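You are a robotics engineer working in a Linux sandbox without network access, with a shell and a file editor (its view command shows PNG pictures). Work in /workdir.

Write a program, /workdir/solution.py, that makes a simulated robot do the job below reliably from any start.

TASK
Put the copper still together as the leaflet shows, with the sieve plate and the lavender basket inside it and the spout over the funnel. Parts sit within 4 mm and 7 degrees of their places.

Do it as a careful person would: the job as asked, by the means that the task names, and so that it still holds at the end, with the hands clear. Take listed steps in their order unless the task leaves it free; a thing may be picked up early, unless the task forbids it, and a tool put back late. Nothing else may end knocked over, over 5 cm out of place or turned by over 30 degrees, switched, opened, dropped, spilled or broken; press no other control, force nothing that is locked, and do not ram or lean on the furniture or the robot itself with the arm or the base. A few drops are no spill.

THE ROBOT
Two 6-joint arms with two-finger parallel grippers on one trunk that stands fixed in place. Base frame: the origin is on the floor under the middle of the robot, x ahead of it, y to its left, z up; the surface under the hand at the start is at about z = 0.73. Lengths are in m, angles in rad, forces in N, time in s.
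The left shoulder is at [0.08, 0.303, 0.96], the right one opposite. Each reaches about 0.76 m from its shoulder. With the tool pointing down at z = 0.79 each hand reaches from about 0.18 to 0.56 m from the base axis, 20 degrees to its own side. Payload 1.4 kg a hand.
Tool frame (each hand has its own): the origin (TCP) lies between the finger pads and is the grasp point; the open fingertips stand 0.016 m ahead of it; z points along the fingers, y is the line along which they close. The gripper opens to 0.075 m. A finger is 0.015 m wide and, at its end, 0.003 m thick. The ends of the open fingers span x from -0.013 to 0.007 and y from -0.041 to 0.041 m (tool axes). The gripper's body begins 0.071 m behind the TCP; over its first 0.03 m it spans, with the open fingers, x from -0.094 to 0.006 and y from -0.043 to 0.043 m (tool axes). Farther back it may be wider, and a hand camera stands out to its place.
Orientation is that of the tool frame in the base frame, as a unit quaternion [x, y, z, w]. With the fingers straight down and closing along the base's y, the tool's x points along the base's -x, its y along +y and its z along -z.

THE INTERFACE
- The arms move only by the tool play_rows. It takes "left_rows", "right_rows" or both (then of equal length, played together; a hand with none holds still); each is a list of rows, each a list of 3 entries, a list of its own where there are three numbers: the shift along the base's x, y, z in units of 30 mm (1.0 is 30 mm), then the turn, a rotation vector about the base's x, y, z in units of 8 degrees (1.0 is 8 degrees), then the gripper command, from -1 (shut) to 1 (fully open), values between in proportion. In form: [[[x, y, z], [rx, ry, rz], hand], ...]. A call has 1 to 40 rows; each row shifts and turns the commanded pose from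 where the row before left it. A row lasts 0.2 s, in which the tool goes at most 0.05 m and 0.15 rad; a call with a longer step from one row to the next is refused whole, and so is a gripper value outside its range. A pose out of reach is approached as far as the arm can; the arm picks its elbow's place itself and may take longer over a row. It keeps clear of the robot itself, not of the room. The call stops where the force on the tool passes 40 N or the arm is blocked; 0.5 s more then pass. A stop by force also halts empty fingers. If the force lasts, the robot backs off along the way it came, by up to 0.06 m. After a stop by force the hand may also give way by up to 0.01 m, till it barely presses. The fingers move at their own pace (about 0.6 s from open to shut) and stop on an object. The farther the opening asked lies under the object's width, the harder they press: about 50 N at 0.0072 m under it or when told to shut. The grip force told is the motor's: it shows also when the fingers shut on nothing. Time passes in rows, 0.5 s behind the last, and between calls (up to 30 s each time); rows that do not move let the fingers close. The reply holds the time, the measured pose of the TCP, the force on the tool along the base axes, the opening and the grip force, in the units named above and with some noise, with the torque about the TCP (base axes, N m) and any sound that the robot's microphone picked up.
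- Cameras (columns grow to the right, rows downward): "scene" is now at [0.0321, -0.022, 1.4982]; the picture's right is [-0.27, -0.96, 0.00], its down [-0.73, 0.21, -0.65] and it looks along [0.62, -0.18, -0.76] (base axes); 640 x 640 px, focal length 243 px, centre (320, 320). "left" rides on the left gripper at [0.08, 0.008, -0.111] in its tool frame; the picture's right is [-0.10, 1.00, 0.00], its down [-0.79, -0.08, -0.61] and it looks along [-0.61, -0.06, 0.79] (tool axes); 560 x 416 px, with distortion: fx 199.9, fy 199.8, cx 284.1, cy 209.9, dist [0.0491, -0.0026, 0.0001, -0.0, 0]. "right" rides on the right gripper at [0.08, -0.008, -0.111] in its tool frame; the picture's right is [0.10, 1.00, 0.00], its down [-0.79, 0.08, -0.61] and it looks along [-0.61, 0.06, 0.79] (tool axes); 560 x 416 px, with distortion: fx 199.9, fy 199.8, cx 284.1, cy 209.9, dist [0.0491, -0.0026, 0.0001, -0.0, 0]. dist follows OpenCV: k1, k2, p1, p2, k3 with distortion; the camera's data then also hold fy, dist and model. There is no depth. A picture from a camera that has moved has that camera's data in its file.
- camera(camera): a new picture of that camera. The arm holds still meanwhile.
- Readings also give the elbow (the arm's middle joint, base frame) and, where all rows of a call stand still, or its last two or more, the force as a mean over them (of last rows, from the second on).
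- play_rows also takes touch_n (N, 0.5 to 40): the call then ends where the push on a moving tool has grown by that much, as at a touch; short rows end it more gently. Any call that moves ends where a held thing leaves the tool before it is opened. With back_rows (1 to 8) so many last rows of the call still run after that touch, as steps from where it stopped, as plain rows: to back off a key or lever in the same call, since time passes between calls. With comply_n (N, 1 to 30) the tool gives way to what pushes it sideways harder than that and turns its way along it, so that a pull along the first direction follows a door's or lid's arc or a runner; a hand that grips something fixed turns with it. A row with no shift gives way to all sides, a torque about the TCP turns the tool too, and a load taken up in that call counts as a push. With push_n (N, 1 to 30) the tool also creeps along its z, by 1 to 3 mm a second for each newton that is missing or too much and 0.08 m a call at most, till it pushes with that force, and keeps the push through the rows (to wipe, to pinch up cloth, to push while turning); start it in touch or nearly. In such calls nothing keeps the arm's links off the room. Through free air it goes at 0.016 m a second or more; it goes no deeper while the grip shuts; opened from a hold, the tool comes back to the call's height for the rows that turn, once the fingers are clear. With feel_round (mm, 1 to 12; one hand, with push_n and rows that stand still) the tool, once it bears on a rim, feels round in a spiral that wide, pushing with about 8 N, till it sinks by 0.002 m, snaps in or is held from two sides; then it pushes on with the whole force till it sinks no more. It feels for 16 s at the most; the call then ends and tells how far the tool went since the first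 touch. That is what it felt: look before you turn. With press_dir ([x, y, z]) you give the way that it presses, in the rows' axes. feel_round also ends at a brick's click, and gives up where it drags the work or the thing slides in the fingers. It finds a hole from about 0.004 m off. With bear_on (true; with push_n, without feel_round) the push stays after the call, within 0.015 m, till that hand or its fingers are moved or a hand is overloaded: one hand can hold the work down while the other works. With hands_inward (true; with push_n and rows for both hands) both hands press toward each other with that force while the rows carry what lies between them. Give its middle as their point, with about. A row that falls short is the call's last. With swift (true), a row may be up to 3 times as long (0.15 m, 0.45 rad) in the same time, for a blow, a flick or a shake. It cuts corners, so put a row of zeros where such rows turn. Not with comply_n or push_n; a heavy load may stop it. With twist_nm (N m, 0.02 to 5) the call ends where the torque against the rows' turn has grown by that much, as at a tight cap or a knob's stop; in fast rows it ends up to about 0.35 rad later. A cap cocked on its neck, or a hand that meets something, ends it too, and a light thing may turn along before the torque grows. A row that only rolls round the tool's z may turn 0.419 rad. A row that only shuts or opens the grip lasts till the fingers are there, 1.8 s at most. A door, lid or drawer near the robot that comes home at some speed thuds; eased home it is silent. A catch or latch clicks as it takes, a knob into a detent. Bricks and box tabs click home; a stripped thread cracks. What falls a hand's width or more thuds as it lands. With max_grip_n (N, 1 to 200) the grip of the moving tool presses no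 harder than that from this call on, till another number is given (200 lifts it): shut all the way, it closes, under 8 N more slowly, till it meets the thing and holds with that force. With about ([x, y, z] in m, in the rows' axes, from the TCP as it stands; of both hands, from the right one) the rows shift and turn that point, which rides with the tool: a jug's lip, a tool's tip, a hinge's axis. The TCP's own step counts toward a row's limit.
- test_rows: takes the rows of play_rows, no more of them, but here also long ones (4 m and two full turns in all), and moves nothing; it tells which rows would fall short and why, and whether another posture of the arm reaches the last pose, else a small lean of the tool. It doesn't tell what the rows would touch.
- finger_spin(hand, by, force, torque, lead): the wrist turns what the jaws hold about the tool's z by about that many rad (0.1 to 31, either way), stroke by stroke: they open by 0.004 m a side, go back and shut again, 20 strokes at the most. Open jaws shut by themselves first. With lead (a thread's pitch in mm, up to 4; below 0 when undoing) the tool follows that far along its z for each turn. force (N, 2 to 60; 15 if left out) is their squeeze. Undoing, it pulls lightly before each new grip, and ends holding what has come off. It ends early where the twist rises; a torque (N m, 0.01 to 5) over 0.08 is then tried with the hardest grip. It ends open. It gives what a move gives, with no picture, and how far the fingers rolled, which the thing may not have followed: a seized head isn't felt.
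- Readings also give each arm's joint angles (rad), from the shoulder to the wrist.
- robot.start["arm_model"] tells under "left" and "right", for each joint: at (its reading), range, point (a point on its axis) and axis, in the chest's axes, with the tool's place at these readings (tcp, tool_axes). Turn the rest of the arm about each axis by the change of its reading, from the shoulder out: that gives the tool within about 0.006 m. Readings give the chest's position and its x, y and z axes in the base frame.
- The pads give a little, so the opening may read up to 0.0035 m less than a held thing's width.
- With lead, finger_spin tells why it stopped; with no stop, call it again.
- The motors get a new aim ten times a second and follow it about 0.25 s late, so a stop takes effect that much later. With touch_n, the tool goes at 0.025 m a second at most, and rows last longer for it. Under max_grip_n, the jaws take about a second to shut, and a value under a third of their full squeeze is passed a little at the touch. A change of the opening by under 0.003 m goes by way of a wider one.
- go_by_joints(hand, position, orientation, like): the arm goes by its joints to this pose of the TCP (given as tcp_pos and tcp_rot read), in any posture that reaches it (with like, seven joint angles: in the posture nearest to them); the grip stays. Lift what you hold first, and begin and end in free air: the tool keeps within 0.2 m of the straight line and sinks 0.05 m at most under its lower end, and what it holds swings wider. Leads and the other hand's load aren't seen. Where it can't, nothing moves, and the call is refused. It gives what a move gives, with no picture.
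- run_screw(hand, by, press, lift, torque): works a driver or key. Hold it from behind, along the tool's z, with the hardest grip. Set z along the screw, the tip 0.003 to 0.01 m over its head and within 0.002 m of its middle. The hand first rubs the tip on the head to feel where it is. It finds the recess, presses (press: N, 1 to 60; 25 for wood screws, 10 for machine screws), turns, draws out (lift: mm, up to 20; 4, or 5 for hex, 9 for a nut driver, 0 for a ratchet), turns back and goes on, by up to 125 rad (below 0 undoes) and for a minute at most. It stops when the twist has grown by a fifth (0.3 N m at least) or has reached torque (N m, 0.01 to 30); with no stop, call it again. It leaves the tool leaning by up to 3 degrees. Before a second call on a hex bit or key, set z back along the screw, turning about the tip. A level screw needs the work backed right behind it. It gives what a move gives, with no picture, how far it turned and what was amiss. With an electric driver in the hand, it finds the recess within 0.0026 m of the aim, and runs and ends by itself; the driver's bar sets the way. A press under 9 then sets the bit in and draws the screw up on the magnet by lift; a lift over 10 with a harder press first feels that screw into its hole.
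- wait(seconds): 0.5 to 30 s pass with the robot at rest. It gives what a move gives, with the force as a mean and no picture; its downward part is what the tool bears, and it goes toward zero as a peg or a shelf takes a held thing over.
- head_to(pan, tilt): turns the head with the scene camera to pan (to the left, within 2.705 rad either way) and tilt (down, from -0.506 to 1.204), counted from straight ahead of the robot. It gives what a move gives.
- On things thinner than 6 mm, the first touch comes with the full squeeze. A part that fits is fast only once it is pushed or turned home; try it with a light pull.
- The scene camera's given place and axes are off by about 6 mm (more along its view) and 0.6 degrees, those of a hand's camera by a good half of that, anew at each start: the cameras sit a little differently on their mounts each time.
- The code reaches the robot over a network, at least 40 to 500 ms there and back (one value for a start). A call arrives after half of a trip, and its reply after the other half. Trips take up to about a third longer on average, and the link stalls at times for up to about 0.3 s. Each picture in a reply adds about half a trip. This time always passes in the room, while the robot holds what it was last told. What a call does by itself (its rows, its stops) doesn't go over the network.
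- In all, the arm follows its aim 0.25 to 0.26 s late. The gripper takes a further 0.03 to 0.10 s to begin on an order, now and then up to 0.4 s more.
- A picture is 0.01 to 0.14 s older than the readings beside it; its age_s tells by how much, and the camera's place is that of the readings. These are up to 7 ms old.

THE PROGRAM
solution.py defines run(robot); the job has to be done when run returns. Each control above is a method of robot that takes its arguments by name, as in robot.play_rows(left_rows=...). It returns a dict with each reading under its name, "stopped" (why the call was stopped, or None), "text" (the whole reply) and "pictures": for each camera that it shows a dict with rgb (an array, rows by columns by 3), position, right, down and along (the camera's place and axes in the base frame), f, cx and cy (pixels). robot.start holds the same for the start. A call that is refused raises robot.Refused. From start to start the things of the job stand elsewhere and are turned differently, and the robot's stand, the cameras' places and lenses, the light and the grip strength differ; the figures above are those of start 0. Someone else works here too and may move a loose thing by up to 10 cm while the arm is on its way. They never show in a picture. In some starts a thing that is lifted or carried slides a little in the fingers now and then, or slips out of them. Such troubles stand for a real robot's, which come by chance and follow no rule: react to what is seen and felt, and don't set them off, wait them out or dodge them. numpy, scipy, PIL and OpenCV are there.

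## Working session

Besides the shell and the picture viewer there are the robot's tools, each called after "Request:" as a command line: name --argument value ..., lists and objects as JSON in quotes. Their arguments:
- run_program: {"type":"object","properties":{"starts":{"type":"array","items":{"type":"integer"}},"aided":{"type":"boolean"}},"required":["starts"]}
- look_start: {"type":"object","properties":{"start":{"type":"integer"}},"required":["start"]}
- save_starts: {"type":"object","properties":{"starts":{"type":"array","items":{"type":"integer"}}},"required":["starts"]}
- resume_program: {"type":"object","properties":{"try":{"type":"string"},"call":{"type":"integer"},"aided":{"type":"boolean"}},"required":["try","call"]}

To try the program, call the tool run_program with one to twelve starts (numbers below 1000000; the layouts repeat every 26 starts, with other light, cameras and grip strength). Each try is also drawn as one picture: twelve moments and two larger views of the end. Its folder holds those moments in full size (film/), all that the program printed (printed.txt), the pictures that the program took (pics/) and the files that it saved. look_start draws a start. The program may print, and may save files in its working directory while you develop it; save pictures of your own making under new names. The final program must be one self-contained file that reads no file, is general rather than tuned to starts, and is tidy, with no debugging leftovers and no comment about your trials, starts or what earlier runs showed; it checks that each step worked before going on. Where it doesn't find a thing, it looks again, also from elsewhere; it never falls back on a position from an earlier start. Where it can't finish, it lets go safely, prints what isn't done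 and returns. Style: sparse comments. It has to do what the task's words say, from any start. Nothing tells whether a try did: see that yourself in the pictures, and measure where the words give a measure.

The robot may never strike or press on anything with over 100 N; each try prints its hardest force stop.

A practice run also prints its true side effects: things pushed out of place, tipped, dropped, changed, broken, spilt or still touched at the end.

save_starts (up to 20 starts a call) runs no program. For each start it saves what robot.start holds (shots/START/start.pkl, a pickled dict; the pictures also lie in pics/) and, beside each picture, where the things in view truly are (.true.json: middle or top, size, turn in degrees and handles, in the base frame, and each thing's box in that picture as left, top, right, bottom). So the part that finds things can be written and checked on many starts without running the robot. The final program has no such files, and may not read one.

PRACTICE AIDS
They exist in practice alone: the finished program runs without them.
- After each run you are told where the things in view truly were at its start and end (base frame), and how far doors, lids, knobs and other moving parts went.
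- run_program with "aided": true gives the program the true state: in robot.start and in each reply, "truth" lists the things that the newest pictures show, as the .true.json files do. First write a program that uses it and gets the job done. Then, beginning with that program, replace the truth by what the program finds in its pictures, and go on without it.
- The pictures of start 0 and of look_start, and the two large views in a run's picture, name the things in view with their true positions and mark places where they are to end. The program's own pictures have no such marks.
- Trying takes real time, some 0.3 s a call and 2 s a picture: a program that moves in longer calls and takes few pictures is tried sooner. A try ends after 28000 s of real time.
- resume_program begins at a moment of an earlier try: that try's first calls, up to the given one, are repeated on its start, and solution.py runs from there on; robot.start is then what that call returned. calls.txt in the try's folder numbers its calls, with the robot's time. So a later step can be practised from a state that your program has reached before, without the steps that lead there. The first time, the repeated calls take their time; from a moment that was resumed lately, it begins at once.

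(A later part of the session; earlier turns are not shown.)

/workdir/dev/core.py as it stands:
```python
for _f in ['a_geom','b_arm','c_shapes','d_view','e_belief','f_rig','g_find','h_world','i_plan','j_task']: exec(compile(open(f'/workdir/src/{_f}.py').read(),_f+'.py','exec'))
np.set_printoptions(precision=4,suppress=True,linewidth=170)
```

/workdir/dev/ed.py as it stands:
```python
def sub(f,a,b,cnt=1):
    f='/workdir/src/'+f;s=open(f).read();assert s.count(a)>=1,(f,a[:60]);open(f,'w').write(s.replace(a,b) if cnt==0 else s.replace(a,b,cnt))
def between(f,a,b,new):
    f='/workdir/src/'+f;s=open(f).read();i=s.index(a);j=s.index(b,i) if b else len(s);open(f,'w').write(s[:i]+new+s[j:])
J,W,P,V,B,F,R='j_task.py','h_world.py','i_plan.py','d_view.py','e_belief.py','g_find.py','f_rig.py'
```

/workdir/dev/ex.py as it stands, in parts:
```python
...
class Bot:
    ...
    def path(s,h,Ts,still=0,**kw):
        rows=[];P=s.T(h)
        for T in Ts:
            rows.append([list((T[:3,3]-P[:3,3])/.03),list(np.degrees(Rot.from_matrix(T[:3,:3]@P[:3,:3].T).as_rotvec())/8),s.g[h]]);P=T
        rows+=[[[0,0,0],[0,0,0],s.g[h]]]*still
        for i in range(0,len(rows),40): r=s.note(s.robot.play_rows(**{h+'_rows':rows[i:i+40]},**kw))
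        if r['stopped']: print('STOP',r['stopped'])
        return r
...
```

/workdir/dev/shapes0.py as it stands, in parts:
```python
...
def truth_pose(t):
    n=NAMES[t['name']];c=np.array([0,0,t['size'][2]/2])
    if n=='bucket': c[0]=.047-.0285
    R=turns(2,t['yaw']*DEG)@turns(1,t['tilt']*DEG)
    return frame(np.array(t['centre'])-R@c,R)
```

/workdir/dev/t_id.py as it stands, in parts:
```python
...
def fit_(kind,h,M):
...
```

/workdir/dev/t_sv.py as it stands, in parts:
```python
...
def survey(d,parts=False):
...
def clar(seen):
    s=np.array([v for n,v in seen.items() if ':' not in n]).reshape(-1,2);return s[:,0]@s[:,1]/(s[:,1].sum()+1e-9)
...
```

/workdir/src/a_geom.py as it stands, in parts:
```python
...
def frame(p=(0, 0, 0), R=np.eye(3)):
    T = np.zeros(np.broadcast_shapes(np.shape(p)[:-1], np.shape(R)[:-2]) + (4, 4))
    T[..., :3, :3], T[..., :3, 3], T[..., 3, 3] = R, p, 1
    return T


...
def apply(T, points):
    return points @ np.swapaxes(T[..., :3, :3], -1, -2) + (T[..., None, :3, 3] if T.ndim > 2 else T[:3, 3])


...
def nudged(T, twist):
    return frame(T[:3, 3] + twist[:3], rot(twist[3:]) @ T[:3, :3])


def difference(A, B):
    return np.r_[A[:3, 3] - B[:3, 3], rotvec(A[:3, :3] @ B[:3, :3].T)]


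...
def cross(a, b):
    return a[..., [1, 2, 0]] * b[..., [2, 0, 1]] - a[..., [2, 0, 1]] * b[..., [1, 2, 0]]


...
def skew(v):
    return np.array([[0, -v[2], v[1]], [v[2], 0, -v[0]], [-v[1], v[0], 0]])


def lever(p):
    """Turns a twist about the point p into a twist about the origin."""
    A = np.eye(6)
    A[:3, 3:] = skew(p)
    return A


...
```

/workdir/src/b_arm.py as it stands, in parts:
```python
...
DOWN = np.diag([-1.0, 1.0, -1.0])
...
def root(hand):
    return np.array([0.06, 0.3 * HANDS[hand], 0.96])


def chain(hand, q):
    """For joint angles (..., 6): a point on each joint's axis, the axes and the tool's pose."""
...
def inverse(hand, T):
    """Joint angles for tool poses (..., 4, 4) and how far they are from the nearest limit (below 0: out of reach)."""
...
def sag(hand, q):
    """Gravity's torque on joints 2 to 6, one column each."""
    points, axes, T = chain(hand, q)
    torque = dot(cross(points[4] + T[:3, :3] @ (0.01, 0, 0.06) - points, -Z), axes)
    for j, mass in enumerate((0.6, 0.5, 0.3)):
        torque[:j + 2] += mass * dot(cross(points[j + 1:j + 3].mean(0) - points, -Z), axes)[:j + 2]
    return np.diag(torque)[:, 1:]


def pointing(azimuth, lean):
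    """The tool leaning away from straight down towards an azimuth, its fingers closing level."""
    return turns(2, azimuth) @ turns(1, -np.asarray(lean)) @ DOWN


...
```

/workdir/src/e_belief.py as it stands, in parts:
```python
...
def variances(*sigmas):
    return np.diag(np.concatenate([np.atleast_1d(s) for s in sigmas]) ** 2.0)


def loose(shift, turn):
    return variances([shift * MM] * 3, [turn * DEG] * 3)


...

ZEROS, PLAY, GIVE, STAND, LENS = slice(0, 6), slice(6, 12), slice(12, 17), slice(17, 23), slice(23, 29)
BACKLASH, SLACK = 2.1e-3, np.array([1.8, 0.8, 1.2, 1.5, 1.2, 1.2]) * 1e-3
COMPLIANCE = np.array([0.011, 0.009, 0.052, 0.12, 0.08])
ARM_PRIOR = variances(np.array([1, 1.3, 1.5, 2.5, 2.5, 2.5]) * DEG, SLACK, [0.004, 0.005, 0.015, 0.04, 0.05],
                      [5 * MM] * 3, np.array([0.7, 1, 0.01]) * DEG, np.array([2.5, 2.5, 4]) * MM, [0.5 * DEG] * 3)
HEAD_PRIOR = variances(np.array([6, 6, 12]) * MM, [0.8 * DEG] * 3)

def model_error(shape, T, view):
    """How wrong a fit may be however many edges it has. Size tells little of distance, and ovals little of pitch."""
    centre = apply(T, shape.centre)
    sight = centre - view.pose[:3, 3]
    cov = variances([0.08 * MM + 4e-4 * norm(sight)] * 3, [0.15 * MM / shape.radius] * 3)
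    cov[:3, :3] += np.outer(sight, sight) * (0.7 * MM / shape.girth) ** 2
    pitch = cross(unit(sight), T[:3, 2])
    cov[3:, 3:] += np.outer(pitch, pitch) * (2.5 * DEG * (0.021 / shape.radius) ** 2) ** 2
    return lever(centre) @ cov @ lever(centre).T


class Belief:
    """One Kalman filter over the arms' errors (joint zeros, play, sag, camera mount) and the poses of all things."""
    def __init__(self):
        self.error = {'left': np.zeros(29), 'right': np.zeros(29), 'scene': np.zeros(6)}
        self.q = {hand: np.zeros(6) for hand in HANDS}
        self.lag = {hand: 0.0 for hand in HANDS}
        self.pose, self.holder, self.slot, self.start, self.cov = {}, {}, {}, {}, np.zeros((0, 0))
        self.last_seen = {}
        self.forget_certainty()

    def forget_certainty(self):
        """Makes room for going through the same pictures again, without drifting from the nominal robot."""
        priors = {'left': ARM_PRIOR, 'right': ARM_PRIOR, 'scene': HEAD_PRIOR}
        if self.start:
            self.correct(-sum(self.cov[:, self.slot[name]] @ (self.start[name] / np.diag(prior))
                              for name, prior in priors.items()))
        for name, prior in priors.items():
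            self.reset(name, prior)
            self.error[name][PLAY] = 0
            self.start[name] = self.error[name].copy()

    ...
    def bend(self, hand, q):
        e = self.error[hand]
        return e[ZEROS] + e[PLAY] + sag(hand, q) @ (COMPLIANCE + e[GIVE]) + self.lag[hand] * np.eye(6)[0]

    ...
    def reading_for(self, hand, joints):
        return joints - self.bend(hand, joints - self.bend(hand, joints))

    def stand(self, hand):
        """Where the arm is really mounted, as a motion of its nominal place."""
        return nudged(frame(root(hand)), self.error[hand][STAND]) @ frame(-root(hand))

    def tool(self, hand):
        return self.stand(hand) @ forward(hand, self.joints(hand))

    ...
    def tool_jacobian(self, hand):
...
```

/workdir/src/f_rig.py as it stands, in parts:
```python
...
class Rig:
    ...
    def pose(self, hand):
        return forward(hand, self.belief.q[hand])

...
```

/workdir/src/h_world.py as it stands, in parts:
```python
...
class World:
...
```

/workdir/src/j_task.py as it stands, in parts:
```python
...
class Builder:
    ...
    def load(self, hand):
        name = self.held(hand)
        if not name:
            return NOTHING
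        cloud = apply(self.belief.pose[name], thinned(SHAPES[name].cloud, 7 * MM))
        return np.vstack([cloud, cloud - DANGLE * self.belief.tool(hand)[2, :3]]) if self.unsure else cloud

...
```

```bash
cd /workdir/dev; export OMP_NUM_THREADS=1 OPENBLAS_NUM_THREADS=1; 
A="019_start0 019_start1 019_start12 019_start13 019_start14 019_start3 019_start8 019_start9 022_start11 022_start15 022_start17 024_start10 024_start16"
B="024_start18 024_start19 024_start20 024_start21 024_start22 024_start23 025_start2 025_start24 025_start25 025_start4 025_start5 025_start6 026_start7"
echo $A > runsA; echo $B > runsB
time (python t_sv.py /tmp/svA.pkl $A > /tmp/a.txt & python t_sv.py /tmp/svB.pkl $B > /tmp/b.txt; wait); cat /tmp/a.txt /tmp/b.txt | sed 's/  */ /g'
```

```text
019_start0 gauge [4. 3.] first 0.67/0.59 last 0.68/0.61 | Z[-0.3 0.1 -0.4 1.6 3.3 2.1] S[ 5. -6. -9.][-0.2 -1.4] | Z[ 1. -0.6 1.4 -3.2 -2.5 0.5] S[ 1. 4. -0.][ 0.2 -1. ]
019_start1 gauge [5. 7.] first 0.66/0.59 last 0.66/0.59 | Z[ 0.4 2.1 -1.9 2.9 1.8 2.3] S[ 5. -0. -8.][-0.5 -1.5] | Z[ 0.6 1.2 -0.7 -2.6 -0.4 -5.1] S[-7. 5. -2.][-0.6 -1.2]
019_start12 gauge [ 0. -3.] first 0.68/0.62 last 0.68/0.63 | Z[-0.7 0.2 0.2 -3.2 1.1 0.2] S[-7. -2. -2.][-0.3 -1.2] | Z[-1.2 0.1 1.2 -1.4 0.4 -3.7] S[5. 2. 1.][-0.2 -1.1]
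019_start13 gauge [-7. 0.] first 0.67/0.57 last 0.69/0.59 | Z[ 0.3 -0.7 1.8 -0.7 -2.8 -1.2] S[2. 4. 1.][ 0.2 -0.7] | Z[ 0.3 -0.8 1.3 1.5 -0.3 -1.3] S[ 7. 0. -3.][-0.1 -0.8]
019_start14 gauge [ 0. -5.] first 0.66/0.58 last 0.69/0.62 | Z[-0.7 0.1 1.2 -2.6 0.9 1.2] S[-2. -5. 2.][ 0. -1.2] | Z[-0.3 -0.5 1.1 0.7 -0.1 0.4] S[ 8. -1. -2.][-0.3 -1.1]
019_start3 gauge [-1. -1.] first 0.68/0.60 last 0.69/0.59 | Z[-0.1 0. 0.8 -1.4 0.1 3.4] S[-0. 0. -2.][ 0. -1.4] | Z[ 0.3 -0.7 -0.6 1. -1.5 1.2] S[-0. 4. -8.][-0.3 -0.9]
019_start8 gauge [ 4. -6.] first 0.61/0.46 last 0.65/0.59 | Z[ 1. 2. -2. 0.9 -2.6 2.3] S[ 1. -4. -10.][-0.7 -1.8] | Z[ 0.3 -0.3 0.5 -3.4 -2.6 0.4] S[-4. 3. -7.][-0.3 -1.4]
019_start9 gauge [-7. 7.] first 0.64/0.56 last 0.66/0.58 | Z[ 0.1 -0.8 2.1 2. 1.6 -1.2] S[ 9. -0. 3.][ 0.5 -0.6] | Z[ 0.5 -0.9 1.7 -0.6 -0.4 0.7] S[0. 6. 2.][-0.3 -0.8]
022_start11 gauge [-6. 0.] first 0.66/0.52 last 0.69/0.60 | Z[-0.2 -0.2 1. -0.6 0.3 0.6] S[-1. -0. 0.][ 0.2 -1. ] | Z[-0.8 -0.2 2.6 1. 2. -0.6] S[10. 2. 3.][ 0.2 -1.2]
022_start15 gauge [ 3. -2.] first 0.66/0.55 last 0.68/0.60 | Z[ 0.1 -0.1 1.6 -0.5 -1.3 1.6] S[10. 0. 4.][ 0.3 -1.1] | Z[-0.2 -0.7 1.8 -0.9 0.1 0.5] S[ 5. 3. -1.][-0.1 -1.3]
022_start17 gauge [-15. 6.] first 0.69/0.63 last 0.70/0.65 | Z[ 0.5 -1. 0.1 6.2 0.8 1.8] S[ 5. -2. -11.][ 0.6 -0.4] | Z[ 0.7 -0.6 1.3 0.4 1.8 2.3] S[-1. 1. -3.][-0.3 -1.3]
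024_start10 gauge [-4. 9.] first 0.66/0.59 last 0.67/0.56 | Z[ 1.3 0.3 -2. 7.8 -0.7 -0.5] S[ 9. 1. -19.][-0.8 -0.8] | Z[ 0.8 -0.3 0.2 -1. 0.5 -0.9] S[-5. 2. -3.][-0.1 -0.9]
024_start16 gauge [-4. 1.] first 0.66/0.57 last 0.68/0.63 | Z[ 0.3 -0. 1. 1.1 -0.5 -4.6] S[ 3. -4. -4.][ 0.1 -1.4] | Z[ 0.3 -1.1 1.8 -2.6 0.3 -2.7] S[-3. 1. 2.][-0.4 -0.6]
024_start18 gauge [ 3. -2.] first 0.64/0.54 last 0.65/0.54 | Z[ 0.6 1.6 -0.9 1. -0.7 2.8] S[ 2. -2. -7.][-0.4 -2. ] | Z[ 0.1 -0.8 0.5 -3. -0.3 1.7] S[-4. 3. -5.][-0.1 -1. ]
024_start19 gauge [-6. 0.] first 0.69/0.57 last 0.69/0.58 | Z[-0.2 0.4 -1.6 2.7 1.3 2.9] S[ -2. -0. -13.][-0.4 -1.1] | Z[ 0.2 -0.4 1.7 -0.6 -0.6 -2.9] S[ 3. -1. 3.][-0.3 -0.8]
024_start20 gauge [7. 4.] first 0.69/0.63 last 0.69/0.63 | Z[ 0.3 -0.2 -0.3 -0.4 0.9 1.3] S[-1. -2. -7.][-0. -1.2] | Z[ 0.3 -1.1 0.2 -2.9 -0.3 1.1] S[-2. 3. -4.][ 0.2 -0.7]
024_start21 gauge [-2. 1.] first 0.68/0.62 last 0.70/0.64 | Z[-0.9 -0.4 1.1 -0.5 2.7 -1.7] S[ 3. -3. -1.][ 0. -1.] | Z[ 0.3 -0.4 1.3 -1. -1.6 -1.6] S[ 1. 7. -0.][-0.3 -1.4]
024_start22 gauge [-3. -5.] first 0.67/0.57 last 0.69/0.62 | Z[-0.2 0.2 1.6 -0.6 0.1 1. ] S[ 5. -5. -1.][ 0.1 -1.7] | Z[ 0.7 -1.8 0.9 -0.1 -1.8 1.8] S[ 2. 3. -5.][-0.3 -0.5]
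024_start23 gauge [-2. -3.] first 0.66/0.55 last 0.67/0.54 | Z[-1. -1.1 1.6 -3.5 0.9 4.4] S[-3. -2. 5.][ 0.6 -0.5] | Z[-0.3 0.4 1.6 -0.5 -1. 2.3] S[6. 3. 6.][ 0.2 -0.8]
025_start2 gauge [-3. -2.] first 0.67/0.61 last 0.68/0.59 | Z[ 0. 0.5 -0.9 1.1 -0.1 -2.5] S[ 0. -4. -7.][-0.1 -1.1] | Z[ 0.1 -0.1 2.8 -2.2 -1.5 -3.1] S[2. 1. 6.][-0.1 -1.2]
025_start24 gauge [-6. -7.] first 0.64/0.54 last 0.65/0.55 | Z[-0.4 -0.3 1.2 -2.7 -1.8 3.4] S[-6. 1. 2.][ 0.2 -1. ] | Z[-0.3 -1.2 1.1 4.2 -1.3 -2.3] S[11. 2. -5.][-0.9 -0.5]
025_start25 gauge [ 2. -2.] first 0.66/0.60 last 0.67/0.62 | Z[-0.2 -0.7 -0.7 -1.6 -1.3 5.3] S[-6. 4. -8.][ 0.5 -0.7] | Z[-0.5 -0.3 1.7 -1.3 0.7 -1.6] S[ 7. -0. 2.][-0.1 -1.1]
025_start4 gauge [3. 3.] first 0.66/0.54 last 0.66/0.59 | Z[ 0.4 0. -1.6 2.2 0.5 4.4] S[ 1. 0. -13.][-0.1 -1.2] | Z[ 0.7 -0.6 0.8 -2.3 0.1 1.3] S[-1. -1. -3.][-0.1 -1.1]
025_start5 gauge [-10. 0.] first 0.68/0.64 last 0.69/0.64 | Z[-0.9 -0.2 -0.8 1.9 3.1 -0.7] S[ -2. -4. -12.][-0.5 -1. ] | Z[ 0.3 -0.7 0.6 2.8 -2.5 -1.8] S[ 5. 6. -6.][-0. -0.9]
025_start6 gauge [ 0. -4.] first 0.67/0.58 last 0.70/0.65 | Z[-0.7 -0.4 0. -3.4 -0.8 2.9] S[-8. 4. -2.][ 0.4 -1. ] | Z[-1.2 -0.9 2.5 1.2 0.9 -0.6] S[18. 1. 5.][-0.2 -0.2]
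026_start7 gauge [11. 6.] first 0.67/0.58 last 0.69/0.54 | Z[ 0.1 -0.1 -1.2 -0.6 1.8 2.3] S[ -1. -2. -12.][ 0. -1.4] | Z[ 0.9 -0.3 0.9 -6.7 0.8 -0.9] S[-8. -4. 2.][-0.2 -1.1]
real	2m53.248s
user	5m37.025s
sys	0m2.276s
```

```bash
cd /workdir/dev; cat > t_ref.py <<'E'
from core import *
import pickle
D=pickle.load(open('/tmp/svA.pkl','rb'))+pickle.load(open('/tmp/svB.pkl','rb'))
out=[]
for x in (.25,.3,.35,.4,.45,.5):
  for y in (0,.1,.2,.3):
    for z in (.76,.82,.9,.98):
      for lean in (0,20,40):
        E=[]
        for d,g,err in D:
            for h in HANDS:
                T=frame((x,y*HANDS[h],z),pointing(0,lean*DEG));q,m=inverse(h,T);B=Belief();B.error[h]=err[h].copy();B.error[h][PLAY]=0;B.q[h]=q
                E.append((B.tool(h)[:3,3]-T[:3,3]-g*(1,1,0))*(1,HANDS[h],1))
        E=np.array(E)*1e3
        if m>0: out.append((norm(E.std(0)),x,y,z,lean,E.mean(0).round(1),E.std(0).round(1)))
for o in sorted(out,key=lambda o:o[0])[:12]: print(o)
A=np.array([e[h] for d,g,e in D for h in HANDS])
print('Z',(A[:,ZEROS].mean(0)/DEG).round(2),(A[:,ZEROS].std(0)/DEG).round(2));print('G',A[:,GIVE].mean(0),A[:,GIVE].std(0));print('S',(A[:,STAND].mean(0)*[1e3,1e3,1e3,57,57,57]).round(1),(A[:,STAND].std(0)*[1e3,1e3,1e3,57,57,57]).round(1));print('L',(A[:,LENS].mean(0)*[1e3,1e3,1e3,57,57,57]).round(1),(A[:,LENS].std(0)*[1e3,1e3,1e3,57,57,57]).round(1))
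for k in (0,1): print('Z',(A[k::2,ZEROS].mean(0)/DEG).round(2),'S',(A[k::2,STAND].mean(0)*[1e3,1e3,1e3,57,57,57]).round(1),'L',(A[k::2,LENS].mean(0)*[1e3,1e3,1e3,57,57,57]).round(1))
E
python t_ref.py
```

```text
(np.float64(3.8854498440250644), 0.35, 0.3, 0.9, 0, array([ 0.6, -1.7, -1.1]), array([3.3, 1.6, 1.4]))
(np.float64(3.9242082792137905), 0.4, 0.3, 0.9, 0, array([ 0.7, -1.7, -0.7]), array([3.3, 1.4, 1.5]))
(np.float64(3.97730090514349), 0.3, 0.3, 0.9, 0, array([ 0.5, -1.6, -1.6]), array([3.2, 1.9, 1.3]))
(np.float64(3.9832100688720686), 0.4, 0.2, 0.9, 0, array([ 1. , -0.9, -1.1]), array([2.6, 2.7, 1.3]))
(np.float64(3.9895334994607574), 0.35, 0.2, 0.9, 0, array([ 0.9, -0.7, -1.5]), array([2.5, 2.8, 1.3]))
(np.float64(4.028428658434874), 0.45, 0.3, 0.82, 0, array([ 1.3, -1.7, -0.1]), array([3.3, 1.3, 1.9]))
(np.float64(4.03367126201813), 0.4, 0.3, 0.82, 0, array([ 1.2, -1.6, -0.3]), array([3.3, 1.4, 1.9]))
(np.float64(4.067534433340156), 0.45, 0.2, 0.82, 0, array([ 1.6, -0.7, -0.5]), array([2.6, 2.7, 1.7]))
(np.float64(4.095595852629223), 0.4, 0.2, 0.82, 0, array([ 1.5, -0.5, -0.7]), array([2.5, 2.7, 1.7]))
(np.float64(4.163544291103253), 0.45, 0.3, 0.9, 0, array([ 1.1, -1.8, -0.4]), array([3.5, 1.4, 1.7]))
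(np.float64(4.169501541975676), 0.25, 0.3, 0.9, 0, array([ 0.6, -1.5, -2.3]), array([3.3, 2.2, 1.3]))
(np.float64(4.171316869936814), 0.35, 0.3, 0.82, 0, array([ 1.1, -1.5, -0.5]), array([3.3, 1.6, 1.9]))
Z [ 0.05 -0.23  0.6  -0.27 -0.04  0.36] [0.58 0.73 1.23 2.53 1.45 2.3 ]
G [-0.0003  0.0025  0.0122  0.0102 -0.0001] [0.0029 0.0019 0.0119 0.0095 0.0002]
S [ 1.5  0.4 -3.1 -0.1 -1.   0. ] [5.4 3.1 5.5 0.3 0.3 0. ]
L [ 0.3 -0.2  1.1  0.2  0.1 -0. ] [3.  1.6 4.1 0.2 1.2 0.4]
Z [-0.04  0.06  0.04  0.35  0.34  1.3 ] S [ 0.8 -1.2 -5.1 -0.  -1.1  0. ] L [ 2.7 -0.3  0.   0.3 -1.   0.4]
Z [ 0.14 -0.52  1.16 -0.89 -0.43 -0.58] S [ 2.2  2.1 -1.1 -0.2 -1.   0. ] L [-2.1 -0.2  2.2  0.1  1.1 -0.4]
```

```bash
cd /workdir/dev; cat > t_lens.py <<'E'
from t_id import *
D={d.split('start')[1]:e for d,g,e in pickle.load(open('/tmp/svA.pkl','rb'))+pickle.load(open('/tmp/svB.pkl','rb'))}
run=sys.argv[1]
for h in HANDS:
    M=[m for m in pickle.load(open('meas_%s.pkl'%run,'rb')) if m['hand']==h and m['clar']>.58]
    M=sorted(M,key=lambda m:-abs(m['q'][5]));M=M[:40]+M[40::6]
    x,c,r=fit_('F',h,M);R=MOUNT[h][:3,:3];e=D[run.split('start')[1]][h]
    print(run,h,len(M),'roll',np.round([min(m['q'][5] for m in M),max(m['q'][5] for m in M)],1),'kin lens tool axes',(R@x[17:20]*1e3).round(1),(R@x[20:23]/DEG).round(2),'Z',(x[:6]/DEG).round(1),'| survey',(R@e[LENS][:3]*1e3).round(1),(R@e[LENS][3:]/DEG).round(2),(e[ZEROS]/DEG).round(1))
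if run.endswith('7'):
  for h in HANDS:
    R=MOUNT[h][:3,:3];A=np.array([np.r_[R@e[h][LENS][:3]*1e3,R@e[h][LENS][3:]/DEG] for e in D.values()]);print(h,A.mean(0).round(2),A.std(0).round(2))
E
export OMP_NUM_THREADS=1 OPENBLAS_NUM_THREADS=1; python t_lens.py 026_start7 > /tmp/a.txt & python t_lens.py 026_start2; wait; cat /tmp/a.txt; cat fitfinger.py | head -40
```

```text
026_start2 left 25 roll [-0.8  1.7] kin lens tool axes [ 3.6 -0.3 -3.6] [-0.47 -0.01  0.18] Z [ 0.2  0.4  0.1  0.3 -0.6 -3.2] | survey [ 3.6  2.  -3. ] [0.14 0.45 0.82] [ 0.   0.5 -0.9  1.1 -0.1 -2.5]
026_start2 right 66 roll [-1.9  2. ] kin lens tool axes [ 1.2  3.2 -2.8] [ 0.01 -0.11 -0.2 ] Z [ 0.1  0.3  0.1  0.3 -0.2 -1.1] | survey [ 1.  -2.7 -3.2] [-1.24  0.05 -1.9 ] [ 0.1 -0.1  2.8 -2.2 -1.5 -3.1]
026_start7 left 41 roll [-0.9  1.7] kin lens tool axes [-0.1  0.4  2.1] [ 0.08  0.18 -0.08] Z [ 0.2  0.   0.7 -2.7  1.4  1.2] | survey [0.2 2.9 2.8] [0.58 0.46 0.71] [ 0.1 -0.1 -1.2 -0.6  1.8  2.3]
026_start7 right 75 roll [-2.   1.9] kin lens tool axes [-0.7  0.1  4.4] [-0.09  0.03  0.  ] Z [ 0.4  0.6  0.5 -6.6  1.2 -0.1] | survey [-0.7 -1.3  5. ] [-0.37  0.29 -0.62] [ 0.9 -0.3  0.9 -6.7  0.8 -0.9]
left [-0.07  2.68  0.21  0.56  0.33  0.94] [2.89 1.55 3.38 0.18 0.17 0.19]
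right [-1.4  -1.94  1.84 -0.65  0.2  -1.02] [2.72 2.1  3.17 0.4  0.23 0.49]
import sys,pickle
from shapes0 import *
from show import *
from calib0 import load
P=np.array([(16,-2,6.5,-.3,2.5),(-10,-24,6.5,-.3,6.5),(-31,-43,7,1,12.7),(-48,-67,7,2.2,19.7),(-57,-91,7,3,22),(-66,-92,7,3,22)],float)
def finger(P,s):
    H=[Hull([(x,s*y,z) for z,x0,x1,y0,y1 in (a,b) for x in (x0,x1) for y in (y0,y1)],BLACK,-2) for a,b in zip(P,P[1:])]
    for h in H:
        z=h.corners[h.ends,2];k=(z[:,0]!=z[:,1])|(z[:,0]==P[0,0]*MM);h.ends,h.faces=h.ends[k],h.faces[k]
    return Shape(*H,step=.02)
BODY=Shape(box((-94,8),(-46,46),(-101,-69),BLACK),box((-60,-20),(-40,40),(-70,-60),BLACK),step=.02)
obs=[]
for s in range(30):
    st=pickle.load(open(f'/workdir/shots/{s}/start.pkl','rb'))
    for h in HANDS: obs.append((View(h,st['pictures'][h]),(s,h),MOUNT[h],st[h+'_grip_width']))
V=load('009_start0');B=Belief();B.error=pickle.load(open('/workdir/runs/007_start0/calib.pkl','rb'))[0]
for i,v in enumerate(V):
    for h in HANDS: B.advance(h,v.q[h])
    if v.tag=='grip': obs.append((v,('x',i),inv(B.tool('right'))@B.camera(v),v.width['right']))
    else: obs.append((v,(0,'right'),MOUNT['right'],v.width['right']))
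for v in load('005_start0'):
    if v.name in HANDS: obs.append((v,(0,v.name),MOUNT[v.name],v.width[v.name]))
keys=sorted({o[1] for o in obs},key=str);E={k:np.zeros(6) for k in keys};P0=P.copy();n=P.size
for blur in [5,5,4,3,3,2,2,1.5,1.5,1,1,1,.8,.8]:
    F={s:finger(P,s) for s in (1,-1)};N=n+6*len(keys);H=np.zeros((N,N));b=np.zeros(N);tot=np.zeros(3)
    for v,k,M,w in obs:
        v.pose=M@frame(E[k][:3],rot(E[k][3:]));v.blockers=[(str(s),F[s],frame((0,s*w/2,0))) for s in F]+[('b:',BODY,np.eye(4))]
        for s in F:
            o=Outline(v,F[s],frame((0,s*w/2,0)),str(s))
            if len(o)<5: continue
            o.search(int(2+3*blur));sure,miss=o.match(np.zeros(len(o)),blur);J=np.zeros((len(o),n+6));J[:,n:]=-o.jacobian@lever(v.pose[:3,3])@both(v.pose)
            for i,(r,g) in enumerate(zip(o.rows,o.jacobian[:,:3]*MM)):
                j=int(r[14]//100);e=int(r[14]%100);t=r[14]%1
                for c,u in zip(F[s].pieces[j].ends[e],(1-t,t)):
                    m=5*(j+c//4);J[i,m]+=u*g[2];J[i,m+1+c%4//2]+=u*g[0];J[i,m+3+c%2]+=u*g[1]*s
            idx=np.r_[:n,n+6*keys.index(k)+np.arange(6)];W=sure/.5**2/(1+sure.sum()/100)*(8 if k[0]=='x' else 1)
            H[np.ix_(idx,idx)]+=(J.T*W)@J;b[idx]+=(J.T*W)@miss;tot+=[sure.sum(),o.weight.sum(),(sure*miss**2).sum()]
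    for i,k in enumerate(keys):
        W=np.linalg.inv(loose(1.5,.3) if k[0]=='x' else variances(np.array([2,2,3])*MM,[.4*DEG]*3));s=slice(n+6*i,n+6*i+6);H[s,s]+=W;b[s]-=W@E[k]
    W=np.ones((6,5))*.5;W[0,0]=300;W[5]=50;W=np.diag(W.ravel());H[:n,:n]+=W;b[:n]+=W@(P0-P).ravel()
```

```bash
cd /workdir/dev; cp -r ../src src_v7; python - <<'E'
from ed import *
sub(B,'''ZEROS, PLAY, GIVE, STAND, LENS = slice(0, 6), slice(6, 12), slice(12, 17), slice(17, 23), slice(23, 29)''',
'''ZEROS, PLAY, GIVE, STAND, LENS = (slice(k, k + 6) for k in range(0, 30, 6))''')
between(B,'COMPLIANCE = ','HEAD_PRIOR','''COMPLIANCE, USUAL_STAND = np.array([0.011, 0.009, 0.052, 0.12, 0.08, 0.002]), np.array([2 * MM, 0, -2 * MM, 0, -DEG, 0])


def arm_prior():
    """An arm's errors, which nearly cancel at the fingertips in the middle of its working space."""
    q = inverse('left', frame((0.38, 0.3, 0.9), DOWN))[0]
    points, axes, T = chain('left', q)
    swing, A = cross(axes, T[:3, 3] - points).T, np.eye(30)
    A[STAND][:3, ZEROS], A[STAND][:3, GIVE] = -swing, -swing @ sag('left', q)
    A[STAND][:3, STAND][:, 3:] = skew(T[:3, 3] - points[0])
    return A @ variances(np.array([1, 1.2, 1.5, 3, 2.5, 2.5]) * DEG, SLACK, [0.004, 0.005, 0.015, 0.04, 0.05, 0.006],
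                         np.array([4, 3, 3]) * MM, np.array([0.5, 0.5, 0.01]) * DEG,
                         np.array([2.5, 2.5, 4]) * MM, [0.3 * DEG] * 3) @ A.T


ARM_PRIOR = arm_prior()
''')
sub(B,'''    centre = apply(T, shape.centre)
    sight =''','''    if shape in FINGERS.values():
        return lever(T[:3, 3]) @ loose(0.4, 6) @ lever(T[:3, 3]).T
    centre = apply(T, shape.centre)
    sight =''')
sub(B,"{'left': np.zeros(29), 'right': np.zeros(29),","{'left': np.zeros(30), 'right': np.zeros(30),")
sub(B,"(self.start[name] / np.diag(prior))","np.linalg.solve(prior, self.start[name])")
sub(B,"return joints - self.bend(hand, joints - self.bend(hand, joints))","""q = joints
        for _ in range(3):
            q = joints - self.bend(hand, q)
        return q""")
sub(B,"nudged(frame(root(hand)), self.error[hand][STAND])","nudged(frame(root(hand)), USUAL_STAND + self.error[hand][STAND])")
sub('b_arm.py','''"""Gravity's torque on joints 2 to 6, one column each."""''','''"""Columns for the ways an arm yields: joints 2 to 6 to gravity, and the elbow when it is nearly straight."""''')
sub('b_arm.py',"return np.diag(torque)[:, 1:]","return np.c_[np.diag(torque)[:, 1:], np.array([0, -0.5, 1, -0.5, 0, 0]) / (abs(q[2] - 0.24) ** 3 + 0.05)]")
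E
python - <<'E'
import sys;sys.path.insert(0,'/workdir/dev')
from core import *
B=Belief();T=frame((0.38, 0.3, 0.9), DOWN);B.q['left']=inverse('left',T)[0];print(difference(B.tool('left'),T)*[1e3,1e3,1e3,57,57,57])
A=lever(-T[:3,3])@B.tool_jacobian('left');print(np.sqrt(np.diag(A@B.cov@A.T))*[1e3,1e3,1e3,57,57,57])
E
```

```text
[ 1.6656  0.      0.938   0.     -0.4731  0.    ]
[4.0339 3.0625 3.0203 2.5373 3.5846 2.6815]
```

```bash
cd /workdir/dev; python - <<'E'
from ed import *
sub(B,"np.array([2 * MM, 0, -2 * MM, 0, -DEG, 0])","np.array([MM, 0, -4 * MM, 0, -DEG, 0])")
E
export OMP_NUM_THREADS=1 OPENBLAS_NUM_THREADS=1; cp /tmp/svA.pkl /tmp/svA0.pkl; cp /tmp/svB.pkl /tmp/svB0.pkl
time (python t_sv.py /tmp/svA.pkl $(cat runsA) > /tmp/a.txt & python t_sv.py /tmp/svB.pkl $(cat runsB) > /tmp/b.txt; wait); cat /tmp/a.txt /tmp/b.txt | sed 's/  */ /g' | cut -c5-; python t_ref.py | tail -9
```

```text
start0 gauge [1. 2.] first 0.68/0.62 last 0.68/0.63 | Z[-0.5 -0.1 0.3 1.1 2.5 1.2] S[ 6. -6. -4.][-0.1 -0.3] | Z[ 0.7 -0.8 0.8 -2.3 -1.2 2.3] S[-2. 2. 1.][0.1 0.3]
start1 gauge [-3. 1.] first 0.66/0.57 last 0.66/0.59 | Z[-0.3 1.6 -1.7 2.4 1.2 1.3] S[ 3. 0. -7.][-0.6 -0.7] | Z[-0.3 0.6 0.6 -3.4 0.7 -3.3] S[-11. -1. -1.][-0.2 -0.3]
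start12 gauge [-2. 1.] first 0.67/0.62 last 0.68/0.63 | Z[-0.2 0.4 0.8 -4.2 0.2 -0.7] S[-14. -0. 5.][-0.4 -0.3] | Z[-0.8 -0.2 0.8 -0.6 1.4 -2.4] S[ 3. -0. 4.][-0.1 0. ]
start13 gauge [-0. 0.] first 0.68/0.59 last 0.69/0.58 | Z[ 0.5 -0.2 3.9 -3.2 -3.5 -2.1] S[10. 4. 14.][0.1 0.2] | Z[ 0.2 -0.3 1.1 1.5 0.2 -0.3] S[13. 0. 3.][-0.1 0.3]
start14 gauge [-1. -2.] first 0.66/0.59 last 0.68/0.61 | Z[-0.1 0.5 1.5 -3.2 0.3 0.6] S[-6. -4. 8.][-0.1 -0.2] | Z[0.1 0.1 1. 0.1 0.5 1.2] S[10. 0. -2.][-0.1 -0.7]
start3 gauge [-2. 1.] first 0.69/0.59 last 0.69/0.59 | Z[-0. 0.2 0.5 -1.1 -0.4 2.6] S[-1. 3. 1.][-0.1 -0.4] | Z[ 0.2 -0.2 -1.2 1.6 -0.9 2. ] S[-1. 5. -6.][-0.2 0.2]
start8 gauge [-2. -0.] first 0.57/0.39 last 0.64/0.57 | Z[ 1. 1.4 -1.2 0.3 -3.4 1.6] S[-4. 2. -5.][-0.5 -0.7] | Z[ 0.3 -1. 1.8 -4.2 -1.2 2.3] S[-9. 4. 0.][-0.1 -0.2]
start9 gauge [3. 2.] first 0.64/0.56 last 0.66/0.57 | Z[-0.4 -0.5 2.2 2.2 1.4 -1.7] S[23. -3. 5.][0.2 0.1] | Z[-0.2 -0.7 1.2 0.2 0. 1.8] S[7. 4. 1.][-0. 0.]
start11 gauge [ 2. -1.] first 0.67/0.56 last 0.69/0.60 | Z[ 0.2 0.3 1.3 -1.2 -0.3 -0.3] S[ 4. -2. 7.][ 0.1 -0.1] | Z[-0.5 -0. 2.3 1.3 2. -0.6] S[19. -0. 6.][ 0.2 -0. ]
start15 gauge [33. -3.] first 0.38/0.17 last 0.45/0.30 | Z[-0.2 -0.3 -0.1 1.6 -2.8 0.9] S[ 3. 9. -2.][0.1 0.6] | Z[-0.4 1.2 0. -0.3 0.7 1.5] S[ 3. -1. 6.][ 0. -0.4]
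start17 gauge [-2. -1.] first 0.69/0.54 last 0.70/0.65 | Z[-0. -0.8 -0.5 6.7 -0. 0.8] S[ 22. -3. -10.][0.4 0.6] | Z[-0.2 -0.1 1.3 0.4 2.3 3.1] S[ 9. -0. 3.][-0.2 -0.1]
start10 gauge [-0. 2.] first 0.66/0.59 last 0.67/0.56 | Z[ 0.4 0.2 -1.4 7. -1.6 -1.4] S[ 23. 2. -14.][-0.9 -0. ] | Z[-0.1 -0.5 0.6 -1. 1.1 -0.1] S[-1. -1. 1.][-0. 0.3]
start16 gauge [-1. -1.] first 0.68/0.58 last 0.69/0.63 | Z[ 0. 0.5 1.2 0.5 -1.1 -5.3] S[ 7. -3. 3.][-0. -0.4] | Z[-0.2 -0.7 1.5 -2.3 1.1 -1.4] S[-1. -1. 5.][-0.3 0.4]
start18 gauge [-1. -1.] first 0.64/0.54 last 0.65/0.54 | Z[ 0.4 1.7 -0.4 0.2 -1.5 2. ] S[-0. 3. -1.][-0.4 -1.2] | Z[-0.3 -1. 1. -3.1 1.1 3.7] S[-8. 2. 1.][0. 0.]
start19 gauge [-4. 1.] first 0.69/0.60 last 0.69/0.59 | Z[-0.2 0.3 -0.1 1.1 0.6 2.1] S[ 2. 1. -4.][-0.5 -0.2] | Z[ 0. -0.4 0.7 0.4 -0.2 -1.5] S[ 7. -2. -4.][-0.1 -0.1]
start20 gauge [-0. 1.] first 0.69/0.63 last 0.70/0.65 | Z[-0. 0.2 -0.1 -1. 0.1 0.3] S[-6. 1. -1.][-0.2 -0.3] | Z[-0.1 -1. 1. -3.6 0.3 1.7] S[-9. 1. 5.][0.2 0.6]
start21 gauge [ 0. -1.] first 0.69/0.62 last 0.70/0.64 | Z[-0.8 -0.3 1. -0.6 1.9 -2.8] S[ 5. -4. 3.][-0.1 -0.1] | Z[ 0.1 0.1 0.9 -0.6 -1.3 -1.1] S[2. 5. 3.][-0.3 -0.1]
start22 gauge [ 1. -2.] first 0.67/0.57 last 0.69/0.61 | Z[ 0.1 0.7 2. -1.3 -0.6 -0. ] S[ 7. -2. 6.][-0.1 -0.8] | Z[ 0.7 -1.5 0.7 0.2 -1.4 2.6] S[ 6. 4. -1.][-0.3 0.7]
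start23 gauge [-1. 1.] first 0.66/0.53 last 0.67/0.55 | Z[-0.3 -0.3 2.3 -4.8 0.3 3.3] S[-7. 1. 14.][0.3 0.6] | Z[ 0.1 0.8 1.8 -0.8 -0.4 3.4] S[ 8. 4. 11.][0.3 0.3]
start2 gauge [0. 0.] first 0.67/0.62 last 0.68/0.59 | Z[ 0.3 1. 0.6 -0.8 -0.7 -3. ] S[ 2. -2. 4.][-0.3 -0.2] | Z[ 0.1 -0.4 1.6 -0.7 -0.2 -1. ] S[ 4. -1. 4.][ 0.1 -0.3]
start24 gauge [ 1. -0.] first 0.65/0.56 last 0.65/0.55 | Z[ 0.8 -0. 0.8 -2.3 -2.4 2.7] S[-4. 2. 4.][ 0.1 -0.1] | Z[ 0.5 -0.9 0.7 4.5 -0.6 -1.1] S[22. 2. -3.][-0.6 0.4]
start25 gauge [0. 1.] first 0.67/0.60 last 0.67/0.61 | Z[ 0.2 -0.4 -0.3 -2.3 -1.8 4.8] S[-11. 6. -2.][0.4 0.2] | Z[-0.3 -0. 2. -1.6 1. -0.9] S[5. 1. 8.][-0.1 -0.1]
start4 gauge [1. 0.] first 0.65/0.52 last 0.66/0.60 | Z[ 0.1 0.6 0.2 -0.1 0. 3.6] S[1. 2. 1.][-0.3 -0.2] | Z[ 0.4 -0.6 0.4 -1.6 0.6 2.1] S[-3. -2. 0.][0. 0.1]
start5 gauge [-3. 1.] first 0.68/0.62 last 0.68/0.62 | Z[-0.7 0. -0.2 0.9 2.3 -1.6] S[ 2. -3. -3.][-0.6 -0.2] | Z[ 0.3 -0.9 1.3 2.3 -1.9 -0.8] S[16. 3. -6.][ 0.2 -0. ]
start6 gauge [2. 0.] first 0.67/0.61 last 0.70/0.65 | Z[ 0.2 0.1 1. -4.7 -1.4 2. ] S[-12. 4. 8.][0.3 0.2] | Z[-0.5 -1.2 0.7 3.6 1.6 0.6] S[23. 0. -1.][-0.1 1. ]
start7 gauge [-2. 1.] first 0.68/0.59 last 0.69/0.58 | Z[-0.2 0.2 0.4 -2.4 1.2 1.4] S[-10. -2. -1.][-0.1 -0.5] | Z[ 0.4 -0.1 1.1 -6.9 1.1 -0.1] S[-22. -5. 6.][-0.2 -0.1]
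(np.float64(7.157159133202344), 0.4, 0.3, 0.98, 0, array([ 0.5, -1.2, -2. ]), array([6.8, 1.7, 1.5]))
(np.float64(7.195995758043452), 0.35, 0.3, 0.82, 0, array([ 0.6, -1.3, -1.3]), array([6.8, 1.5, 1.8]))
(np.float64(7.196933907404902), 0.5, 0.3, 0.82, 0, array([ 0.6, -1.3, -1.2]), array([6.8, 1.5, 1.9]))
Z [ 0.01 -0.05  0.76 -0.51 -0.06  0.5 ] [0.39 0.69 1.   2.65 1.41 2.08]
G [-0.0019  0.0011  0.0112  0.0083 -0.0001  0.0047] [0.0025 0.002  0.0122 0.01   0.0003 0.0039]
S [ 2.6  0.5  1.4 -0.1 -0.   0. ] [10.1  3.   5.4  0.3  0.4  0. ]
L [ 0.6 -0.   0.1  0.2 -0.   0.1] [1.9 1.8 3.9 0.3 0.2 0.3]
Z [ 0.01  0.27  0.53 -0.36 -0.37  0.47] S [ 1.8  0.2  1.1 -0.1 -0.2  0. ] L [-0.1 -0.1 -0.6  0.3 -0.   0.3]
Z [ 0.01 -0.38  0.99 -0.65  0.25  0.52] S [ 3.5  0.9  1.7 -0.1  0.1  0. ] L [ 1.3  0.   0.7  0.1 -0.1 -0.1]
real	2m56.637s
user	5m42.052s
sys	0m1.823s
```

```bash
cd /workdir/dev; cat > t_sv2.py <<'E'
from t_sv import *
TR=pickle.load(open('truths.pkl','rb'));lay=int(sys.argv[1].split('start')[1])%26;tr=TR[lay]
ob=World.observe
def observe(s,v):
    e=lambda:{n[:4]:(difference(s.belief.pose[n],truth_pose(tr[n]))[[0,1,5]]*[1e3,1e3,57]).round(0).tolist() for n in ('base',) if n in s.belief.pose}
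    e0=e();ob(s,v);print(v.name,'%.2f'%clar(v.seen),{k[:6]:'%.2f/%d'%x for k,x in v.seen.items() if ':' not in k},e0,e())
World.observe=observe
survey('/workdir/runs/'+sys.argv[1])
E
python t_sv2.py 022_start15 | head -30 | cut -c1-200;  python t_sv2.py 019_start8 | head -15 | cut -c1-200
```

```text
scene 0.66 {'table': '0.64/223', 'base': '0.74/168', 'leafle': '0.64/185', 'boiler': '0.64/112', 'cooler': '0.66/109'} {'base': [27.0, -16.0, 0.0]} {'base': [30.0, -13.0, -0.0]}
left 0.41 {'table': '0.19/86', 'base': '0.36/173', 'leafle': '0.49/68', 'boiler': '0.53/174'} {'base': [30.0, -13.0, -0.0]} {'base': [33.0, -7.0, -0.0]}
left 0.31 {'table': '0.24/70', 'base': '0.31/98', 'leafle': '0.45/88', 'boiler': '0.25/143'} {'base': [33.0, -7.0, -0.0]} {'base': [32.0, -7.0, -0.0]}
left 0.30 {'table': '0.27/75', 'base': '0.06/16', 'leafle': '0.56/78', 'boiler': '0.15/98'} {'base': [32.0, -7.0, -0.0]} {'base': [32.0, -7.0, -0.0]}
left 0.23 {'table': '0.40/56', 'base': '0.09/192', 'leafle': '0.36/158', 'boiler': '0.16/70', 'cooler': '0.27/97'} {'base': [32.0, -7.0, -0.0]} {'base': [32.0, -8.0, -0.0]}
left 0.23 {'table': '0.45/62', 'base': '0.17/330', 'leafle': '0.49/111', 'boiler': '0.10/123', 'cooler': '0.18/135'} {'base': [32.0, -8.0, -0.0]} {'base': [32.0, -8.0, -0.0]}
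left 0.17 {'table': '0.19/80', 'base': '0.20/231', 'leafle': '0.46/27', 'boiler': '0.10/162', 'cooler': '0.14/145'} {'base': [32.0, -8.0, -0.0]} {'base': [32.0, -7.0, -0.0]}
right 0.43 {'table': '0.23/62', 'base': '0.37/257', 'leafle': '0.63/71', 'boiler': '0.50/82', 'cooler': '0.46/232'} {'base': [32.0, -7.0, -0.0]} {'base': [31.0, -6.0, -0.0]}
right 0.37 {'table': '0.67/40', 'base': '0.28/385', 'leafle': '0.64/129', 'boiler': '0.31/86', 'cooler': '0.33/211'} {'base': [31.0, -6.0, -0.0]} {'base': [32.0, -5.0, -0.0]}
right 0.26 {'table': '0.49/37', 'base': '0.07/148', 'leafle': '0.53/136', 'boiler': '0.20/47', 'cooler': '0.14/139'} {'base': [32.0, -5.0, -0.0]} {'base': [31.0, -5.0, -0.0]}
right 0.44 {'table': '0.53/32', 'leafle': '0.70/109', 'cooler': '0.20/132'} {'base': [31.0, -5.0, -0.0]} {'base': [32.0, -5.0, -0.0]}
right 0.47 {'table': '0.53/44', 'base': '0.34/71', 'leafle': '0.65/137', 'cooler': '0.35/172'} {'base': [32.0, -5.0, -0.0]} {'base': [32.0, -5.0, -0.0]}
right 0.42 {'table': '0.36/48', 'base': '0.27/148', 'leafle': '0.59/78', 'cooler': '0.47/214'} {'base': [32.0, -5.0, -0.0]} {'base': [32.0, -5.0, -0.0]}
scene 0.66 {'table': '0.65/222', 'base': '0.73/179', 'leafle': '0.61/225', 'boiler': '0.63/112', 'cooler': '0.70/168'} {'base': [32.0, -5.0, -0.0]} {'base': [32.0, -5.0, -0.0]}
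scene 0.66 {'table': '0.63/223', 'base': '0.74/174', 'leafle': '0.63/224', 'boiler': '0.64/112', 'cooler': '0.66/167'} {'base': [32.0, -5.0, -0.0]} {'base': [33.0, -5.0, -1.0]}
left 0.44 {'table': '0.47/82', 'base': '0.25/181', 'leafle': '0.65/81', 'boiler': '0.56/172', 'cooler': '0.12/15'} {'base': [33.0, -5.0, -1.0]} {'base': [34.0, -4.0, -1.0]}
left 0.40 {'table': '0.51/65', 'base': '0.22/103', 'leafle': '0.50/96', 'boiler': '0.41/148'} {'base': [34.0, -4.0, -1.0]} {'base': [35.0, -4.0, -1.0]}
left 0.35 {'table': '0.55/72', 'base': '0.11/23', 'leafle': '0.42/83', 'boiler': '0.20/104'} {'base': [35.0, -4.0, -1.0]} {'base': [35.0, -4.0, -1.0]}
left 0.26 {'table': '0.42/58', 'base': '0.11/227', 'leafle': '0.59/148', 'boiler': '0.04/75', 'cooler': '0.18/114'} {'base': [35.0, -4.0, -1.0]} {'base': [35.0, -5.0, -1.0]}
left 0.23 {'table': '0.48/64', 'base': '0.16/358', 'leafle': '0.57/97', 'boiler': '0.05/133', 'cooler': '0.21/175'} {'base': [35.0, -5.0, -1.0]} {'base': [35.0, -5.0, -1.0]}
left 0.21 {'table': '0.35/81', 'base': '0.16/218', 'leafle': '0.45/25', 'boiler': '0.12/159', 'cooler': '0.26/136'} {'base': [35.0, -5.0, -1.0]} {'base': [35.0, -5.0, -1.0]}
right 0.42 {'table': '0.38/62', 'base': '0.33/247', 'leafle': '0.59/81', 'boiler': '0.49/81', 'cooler': '0.43/228'} {'base': [35.0, -5.0, -1.0]} {'base': [35.0, -4.0, -1.0]}
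right 0.38 {'table': '0.66/40', 'base': '0.28/377', 'leafle': '0.62/136', 'boiler': '0.29/86', 'cooler': '0.39/213'} {'base': [35.0, -4.0, -1.0]} {'base': [34.0, -4.0, -1.0]}
right 0.28 {'table': '0.42/36', 'base': '0.08/160', 'leafle': '0.50/148', 'boiler': '0.17/48', 'cooler': '0.27/144'} {'base': [34.0, -4.0, -1.0]} {'base': [34.0, -5.0, -1.0]}
right 0.48 {'table': '0.51/32', 'leafle': '0.65/111', 'cooler': '0.33/134'} {'base': [34.0, -5.0, -1.0]} {'base': [35.0, -4.0, -1.0]}
right 0.49 {'table': '0.50/43', 'base': '0.31/72', 'leafle': '0.57/135', 'cooler': '0.50/172'} {'base': [35.0, -4.0, -1.0]} {'base': [35.0, -5.0, -1.0]}
right 0.44 {'table': '0.32/50', 'base': '0.29/151', 'leafle': '0.58/86', 'cooler': '0.52/212'} {'base': [35.0, -5.0, -1.0]} {'base': [35.0, -5.0, -1.0]}
scene 0.66 {'table': '0.67/220', 'base': '0.74/178', 'leafle': '0.61/225', 'boiler': '0.62/112', 'cooler': '0.68/169'} {'base': [35.0, -5.0, -1.0]} {'base': [35.0, -4.0, -1.0]}
scene 0.64 {'table': '0.65/222', 'base': '0.74/170', 'leafle': '0.65/227', 'boiler': '0.64/112', 'cooler': '0.49/167'} {'base': [35.0, -4.0, -1.0]} {'base': [34.0, -4.0, -1.0]}
left 0.44 {'table': '0.45/82', 'base': '0.24/181', 'leafle': '0.65/83', 'boiler': '0.57/170', 'cooler': '0.12/10'} {'base': [34.0, -4.0, -1.0]} {'base': [36.0, -3.0, -1.0]}
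scene 0.70 {'table': '0.70/191', 'base': '0.67/155', 'leafle': '0.73/181', 'boiler': '0.68/117', 'cooler': '0.73/22'} {'base': [6.0, -3.0, -1.0]} {'base': [6.0, -4.0, -1.0]}
left 0.40 {'table': '0.39/68', 'base': '0.33/98', 'leafle': '0.13/23', 'boiler': '0.51/161', 'cooler': '0.37/97'} {'base': [6.0, -4.0, -1.0]} {'base': [7.0, -3.0, -1.0]}
left 0.47 {'table': '0.52/60', 'base': '0.46/210', 'leafle': '0.33/43', 'boiler': '0.53/186', 'cooler': '0.39/75'} {'base': [7.0, -3.0, -1.0]} {'base': [4.0, -3.0, -0.0]}
left 0.62 {'table': '0.48/60', 'base': '0.71/149', 'leafle': '0.65/115', 'boiler': '0.54/121', 'cooler': '0.63/19'} {'base': [4.0, -3.0, -0.0]} {'base': [4.0, -4.0, 0.0]}
left 0.62 {'table': '0.45/60', 'base': '0.69/241', 'leafle': '0.61/100', 'boiler': '0.61/109', 'cooler': '0.50/43'} {'base': [4.0, -4.0, 0.0]} {'base': [4.0, -4.0, 0.0]}
left 0.60 {'table': '0.41/65', 'base': '0.70/239', 'leafle': '0.58/73', 'boiler': '0.63/193', 'cooler': '0.44/94'} {'base': [4.0, -4.0, 0.0]} {'base': [4.0, -4.0, -0.0]}
left 0.61 {'table': '0.70/99', 'base': '0.67/117', 'leafle': '0.49/20', 'boiler': '0.67/200', 'cooler': '0.38/109'} {'base': [4.0, -4.0, -0.0]} {'base': [3.0, -5.0, -0.0]}
right 0.61 {'table': '0.62/57', 'base': '0.74/243', 'boiler': '0.72/107', 'cooler': '0.34/150'} {'base': [3.0, -5.0, -0.0]} {'base': [1.0, -4.0, -0.0]}
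right 0.58 {'table': '0.53/47', 'base': '0.74/369', 'leafle': '0.28/9', 'boiler': '0.74/57', 'cooler': '0.31/228'} {'base': [1.0, -4.0, -0.0]} {'base': [-0.0, -4.0, -0.0]}
right 0.61 {'table': '0.41/46', 'base': '0.76/227', 'leafle': '0.67/51', 'cooler': '0.39/136'} {'base': [-0.0, -4.0, -0.0]} {'base': [0.0, -3.0, -0.0]}
right 0.39 {'table': '0.62/33', 'base': '0.48/34', 'leafle': '0.48/94', 'cooler': '0.26/144'} {'base': [0.0, -3.0, -0.0]} {'base': [1.0, -4.0, -0.0]}
right 0.50 {'table': '0.39/45', 'base': '0.78/179', 'leafle': '0.45/81', 'cooler': '0.32/213'} {'base': [1.0, -4.0, -0.0]} {'base': [1.0, -4.0, -0.0]}
right 0.56 {'table': '0.38/45', 'base': '0.76/221', 'leafle': '0.62/56', 'cooler': '0.34/172'} {'base': [1.0, -4.0, -0.0]} {'base': [0.0, -4.0, -0.0]}
scene 0.70 {'table': '0.71/192', 'base': '0.69/197', 'leafle': '0.72/181', 'boiler': '0.68/143', 'cooler': '0.71/26'} {'base': [0.0, -4.0, -0.0]} {'base': [0.0, -4.0, -0.0]}
scene 0.70 {'table': '0.75/188', 'base': '0.66/192', 'leafle': '0.74/184', 'boiler': '0.64/146', 'cooler': '0.69/22'} {'base': [0.0, -4.0, -0.0]} {'base': [-5.0, -5.0, 1.0]}
```

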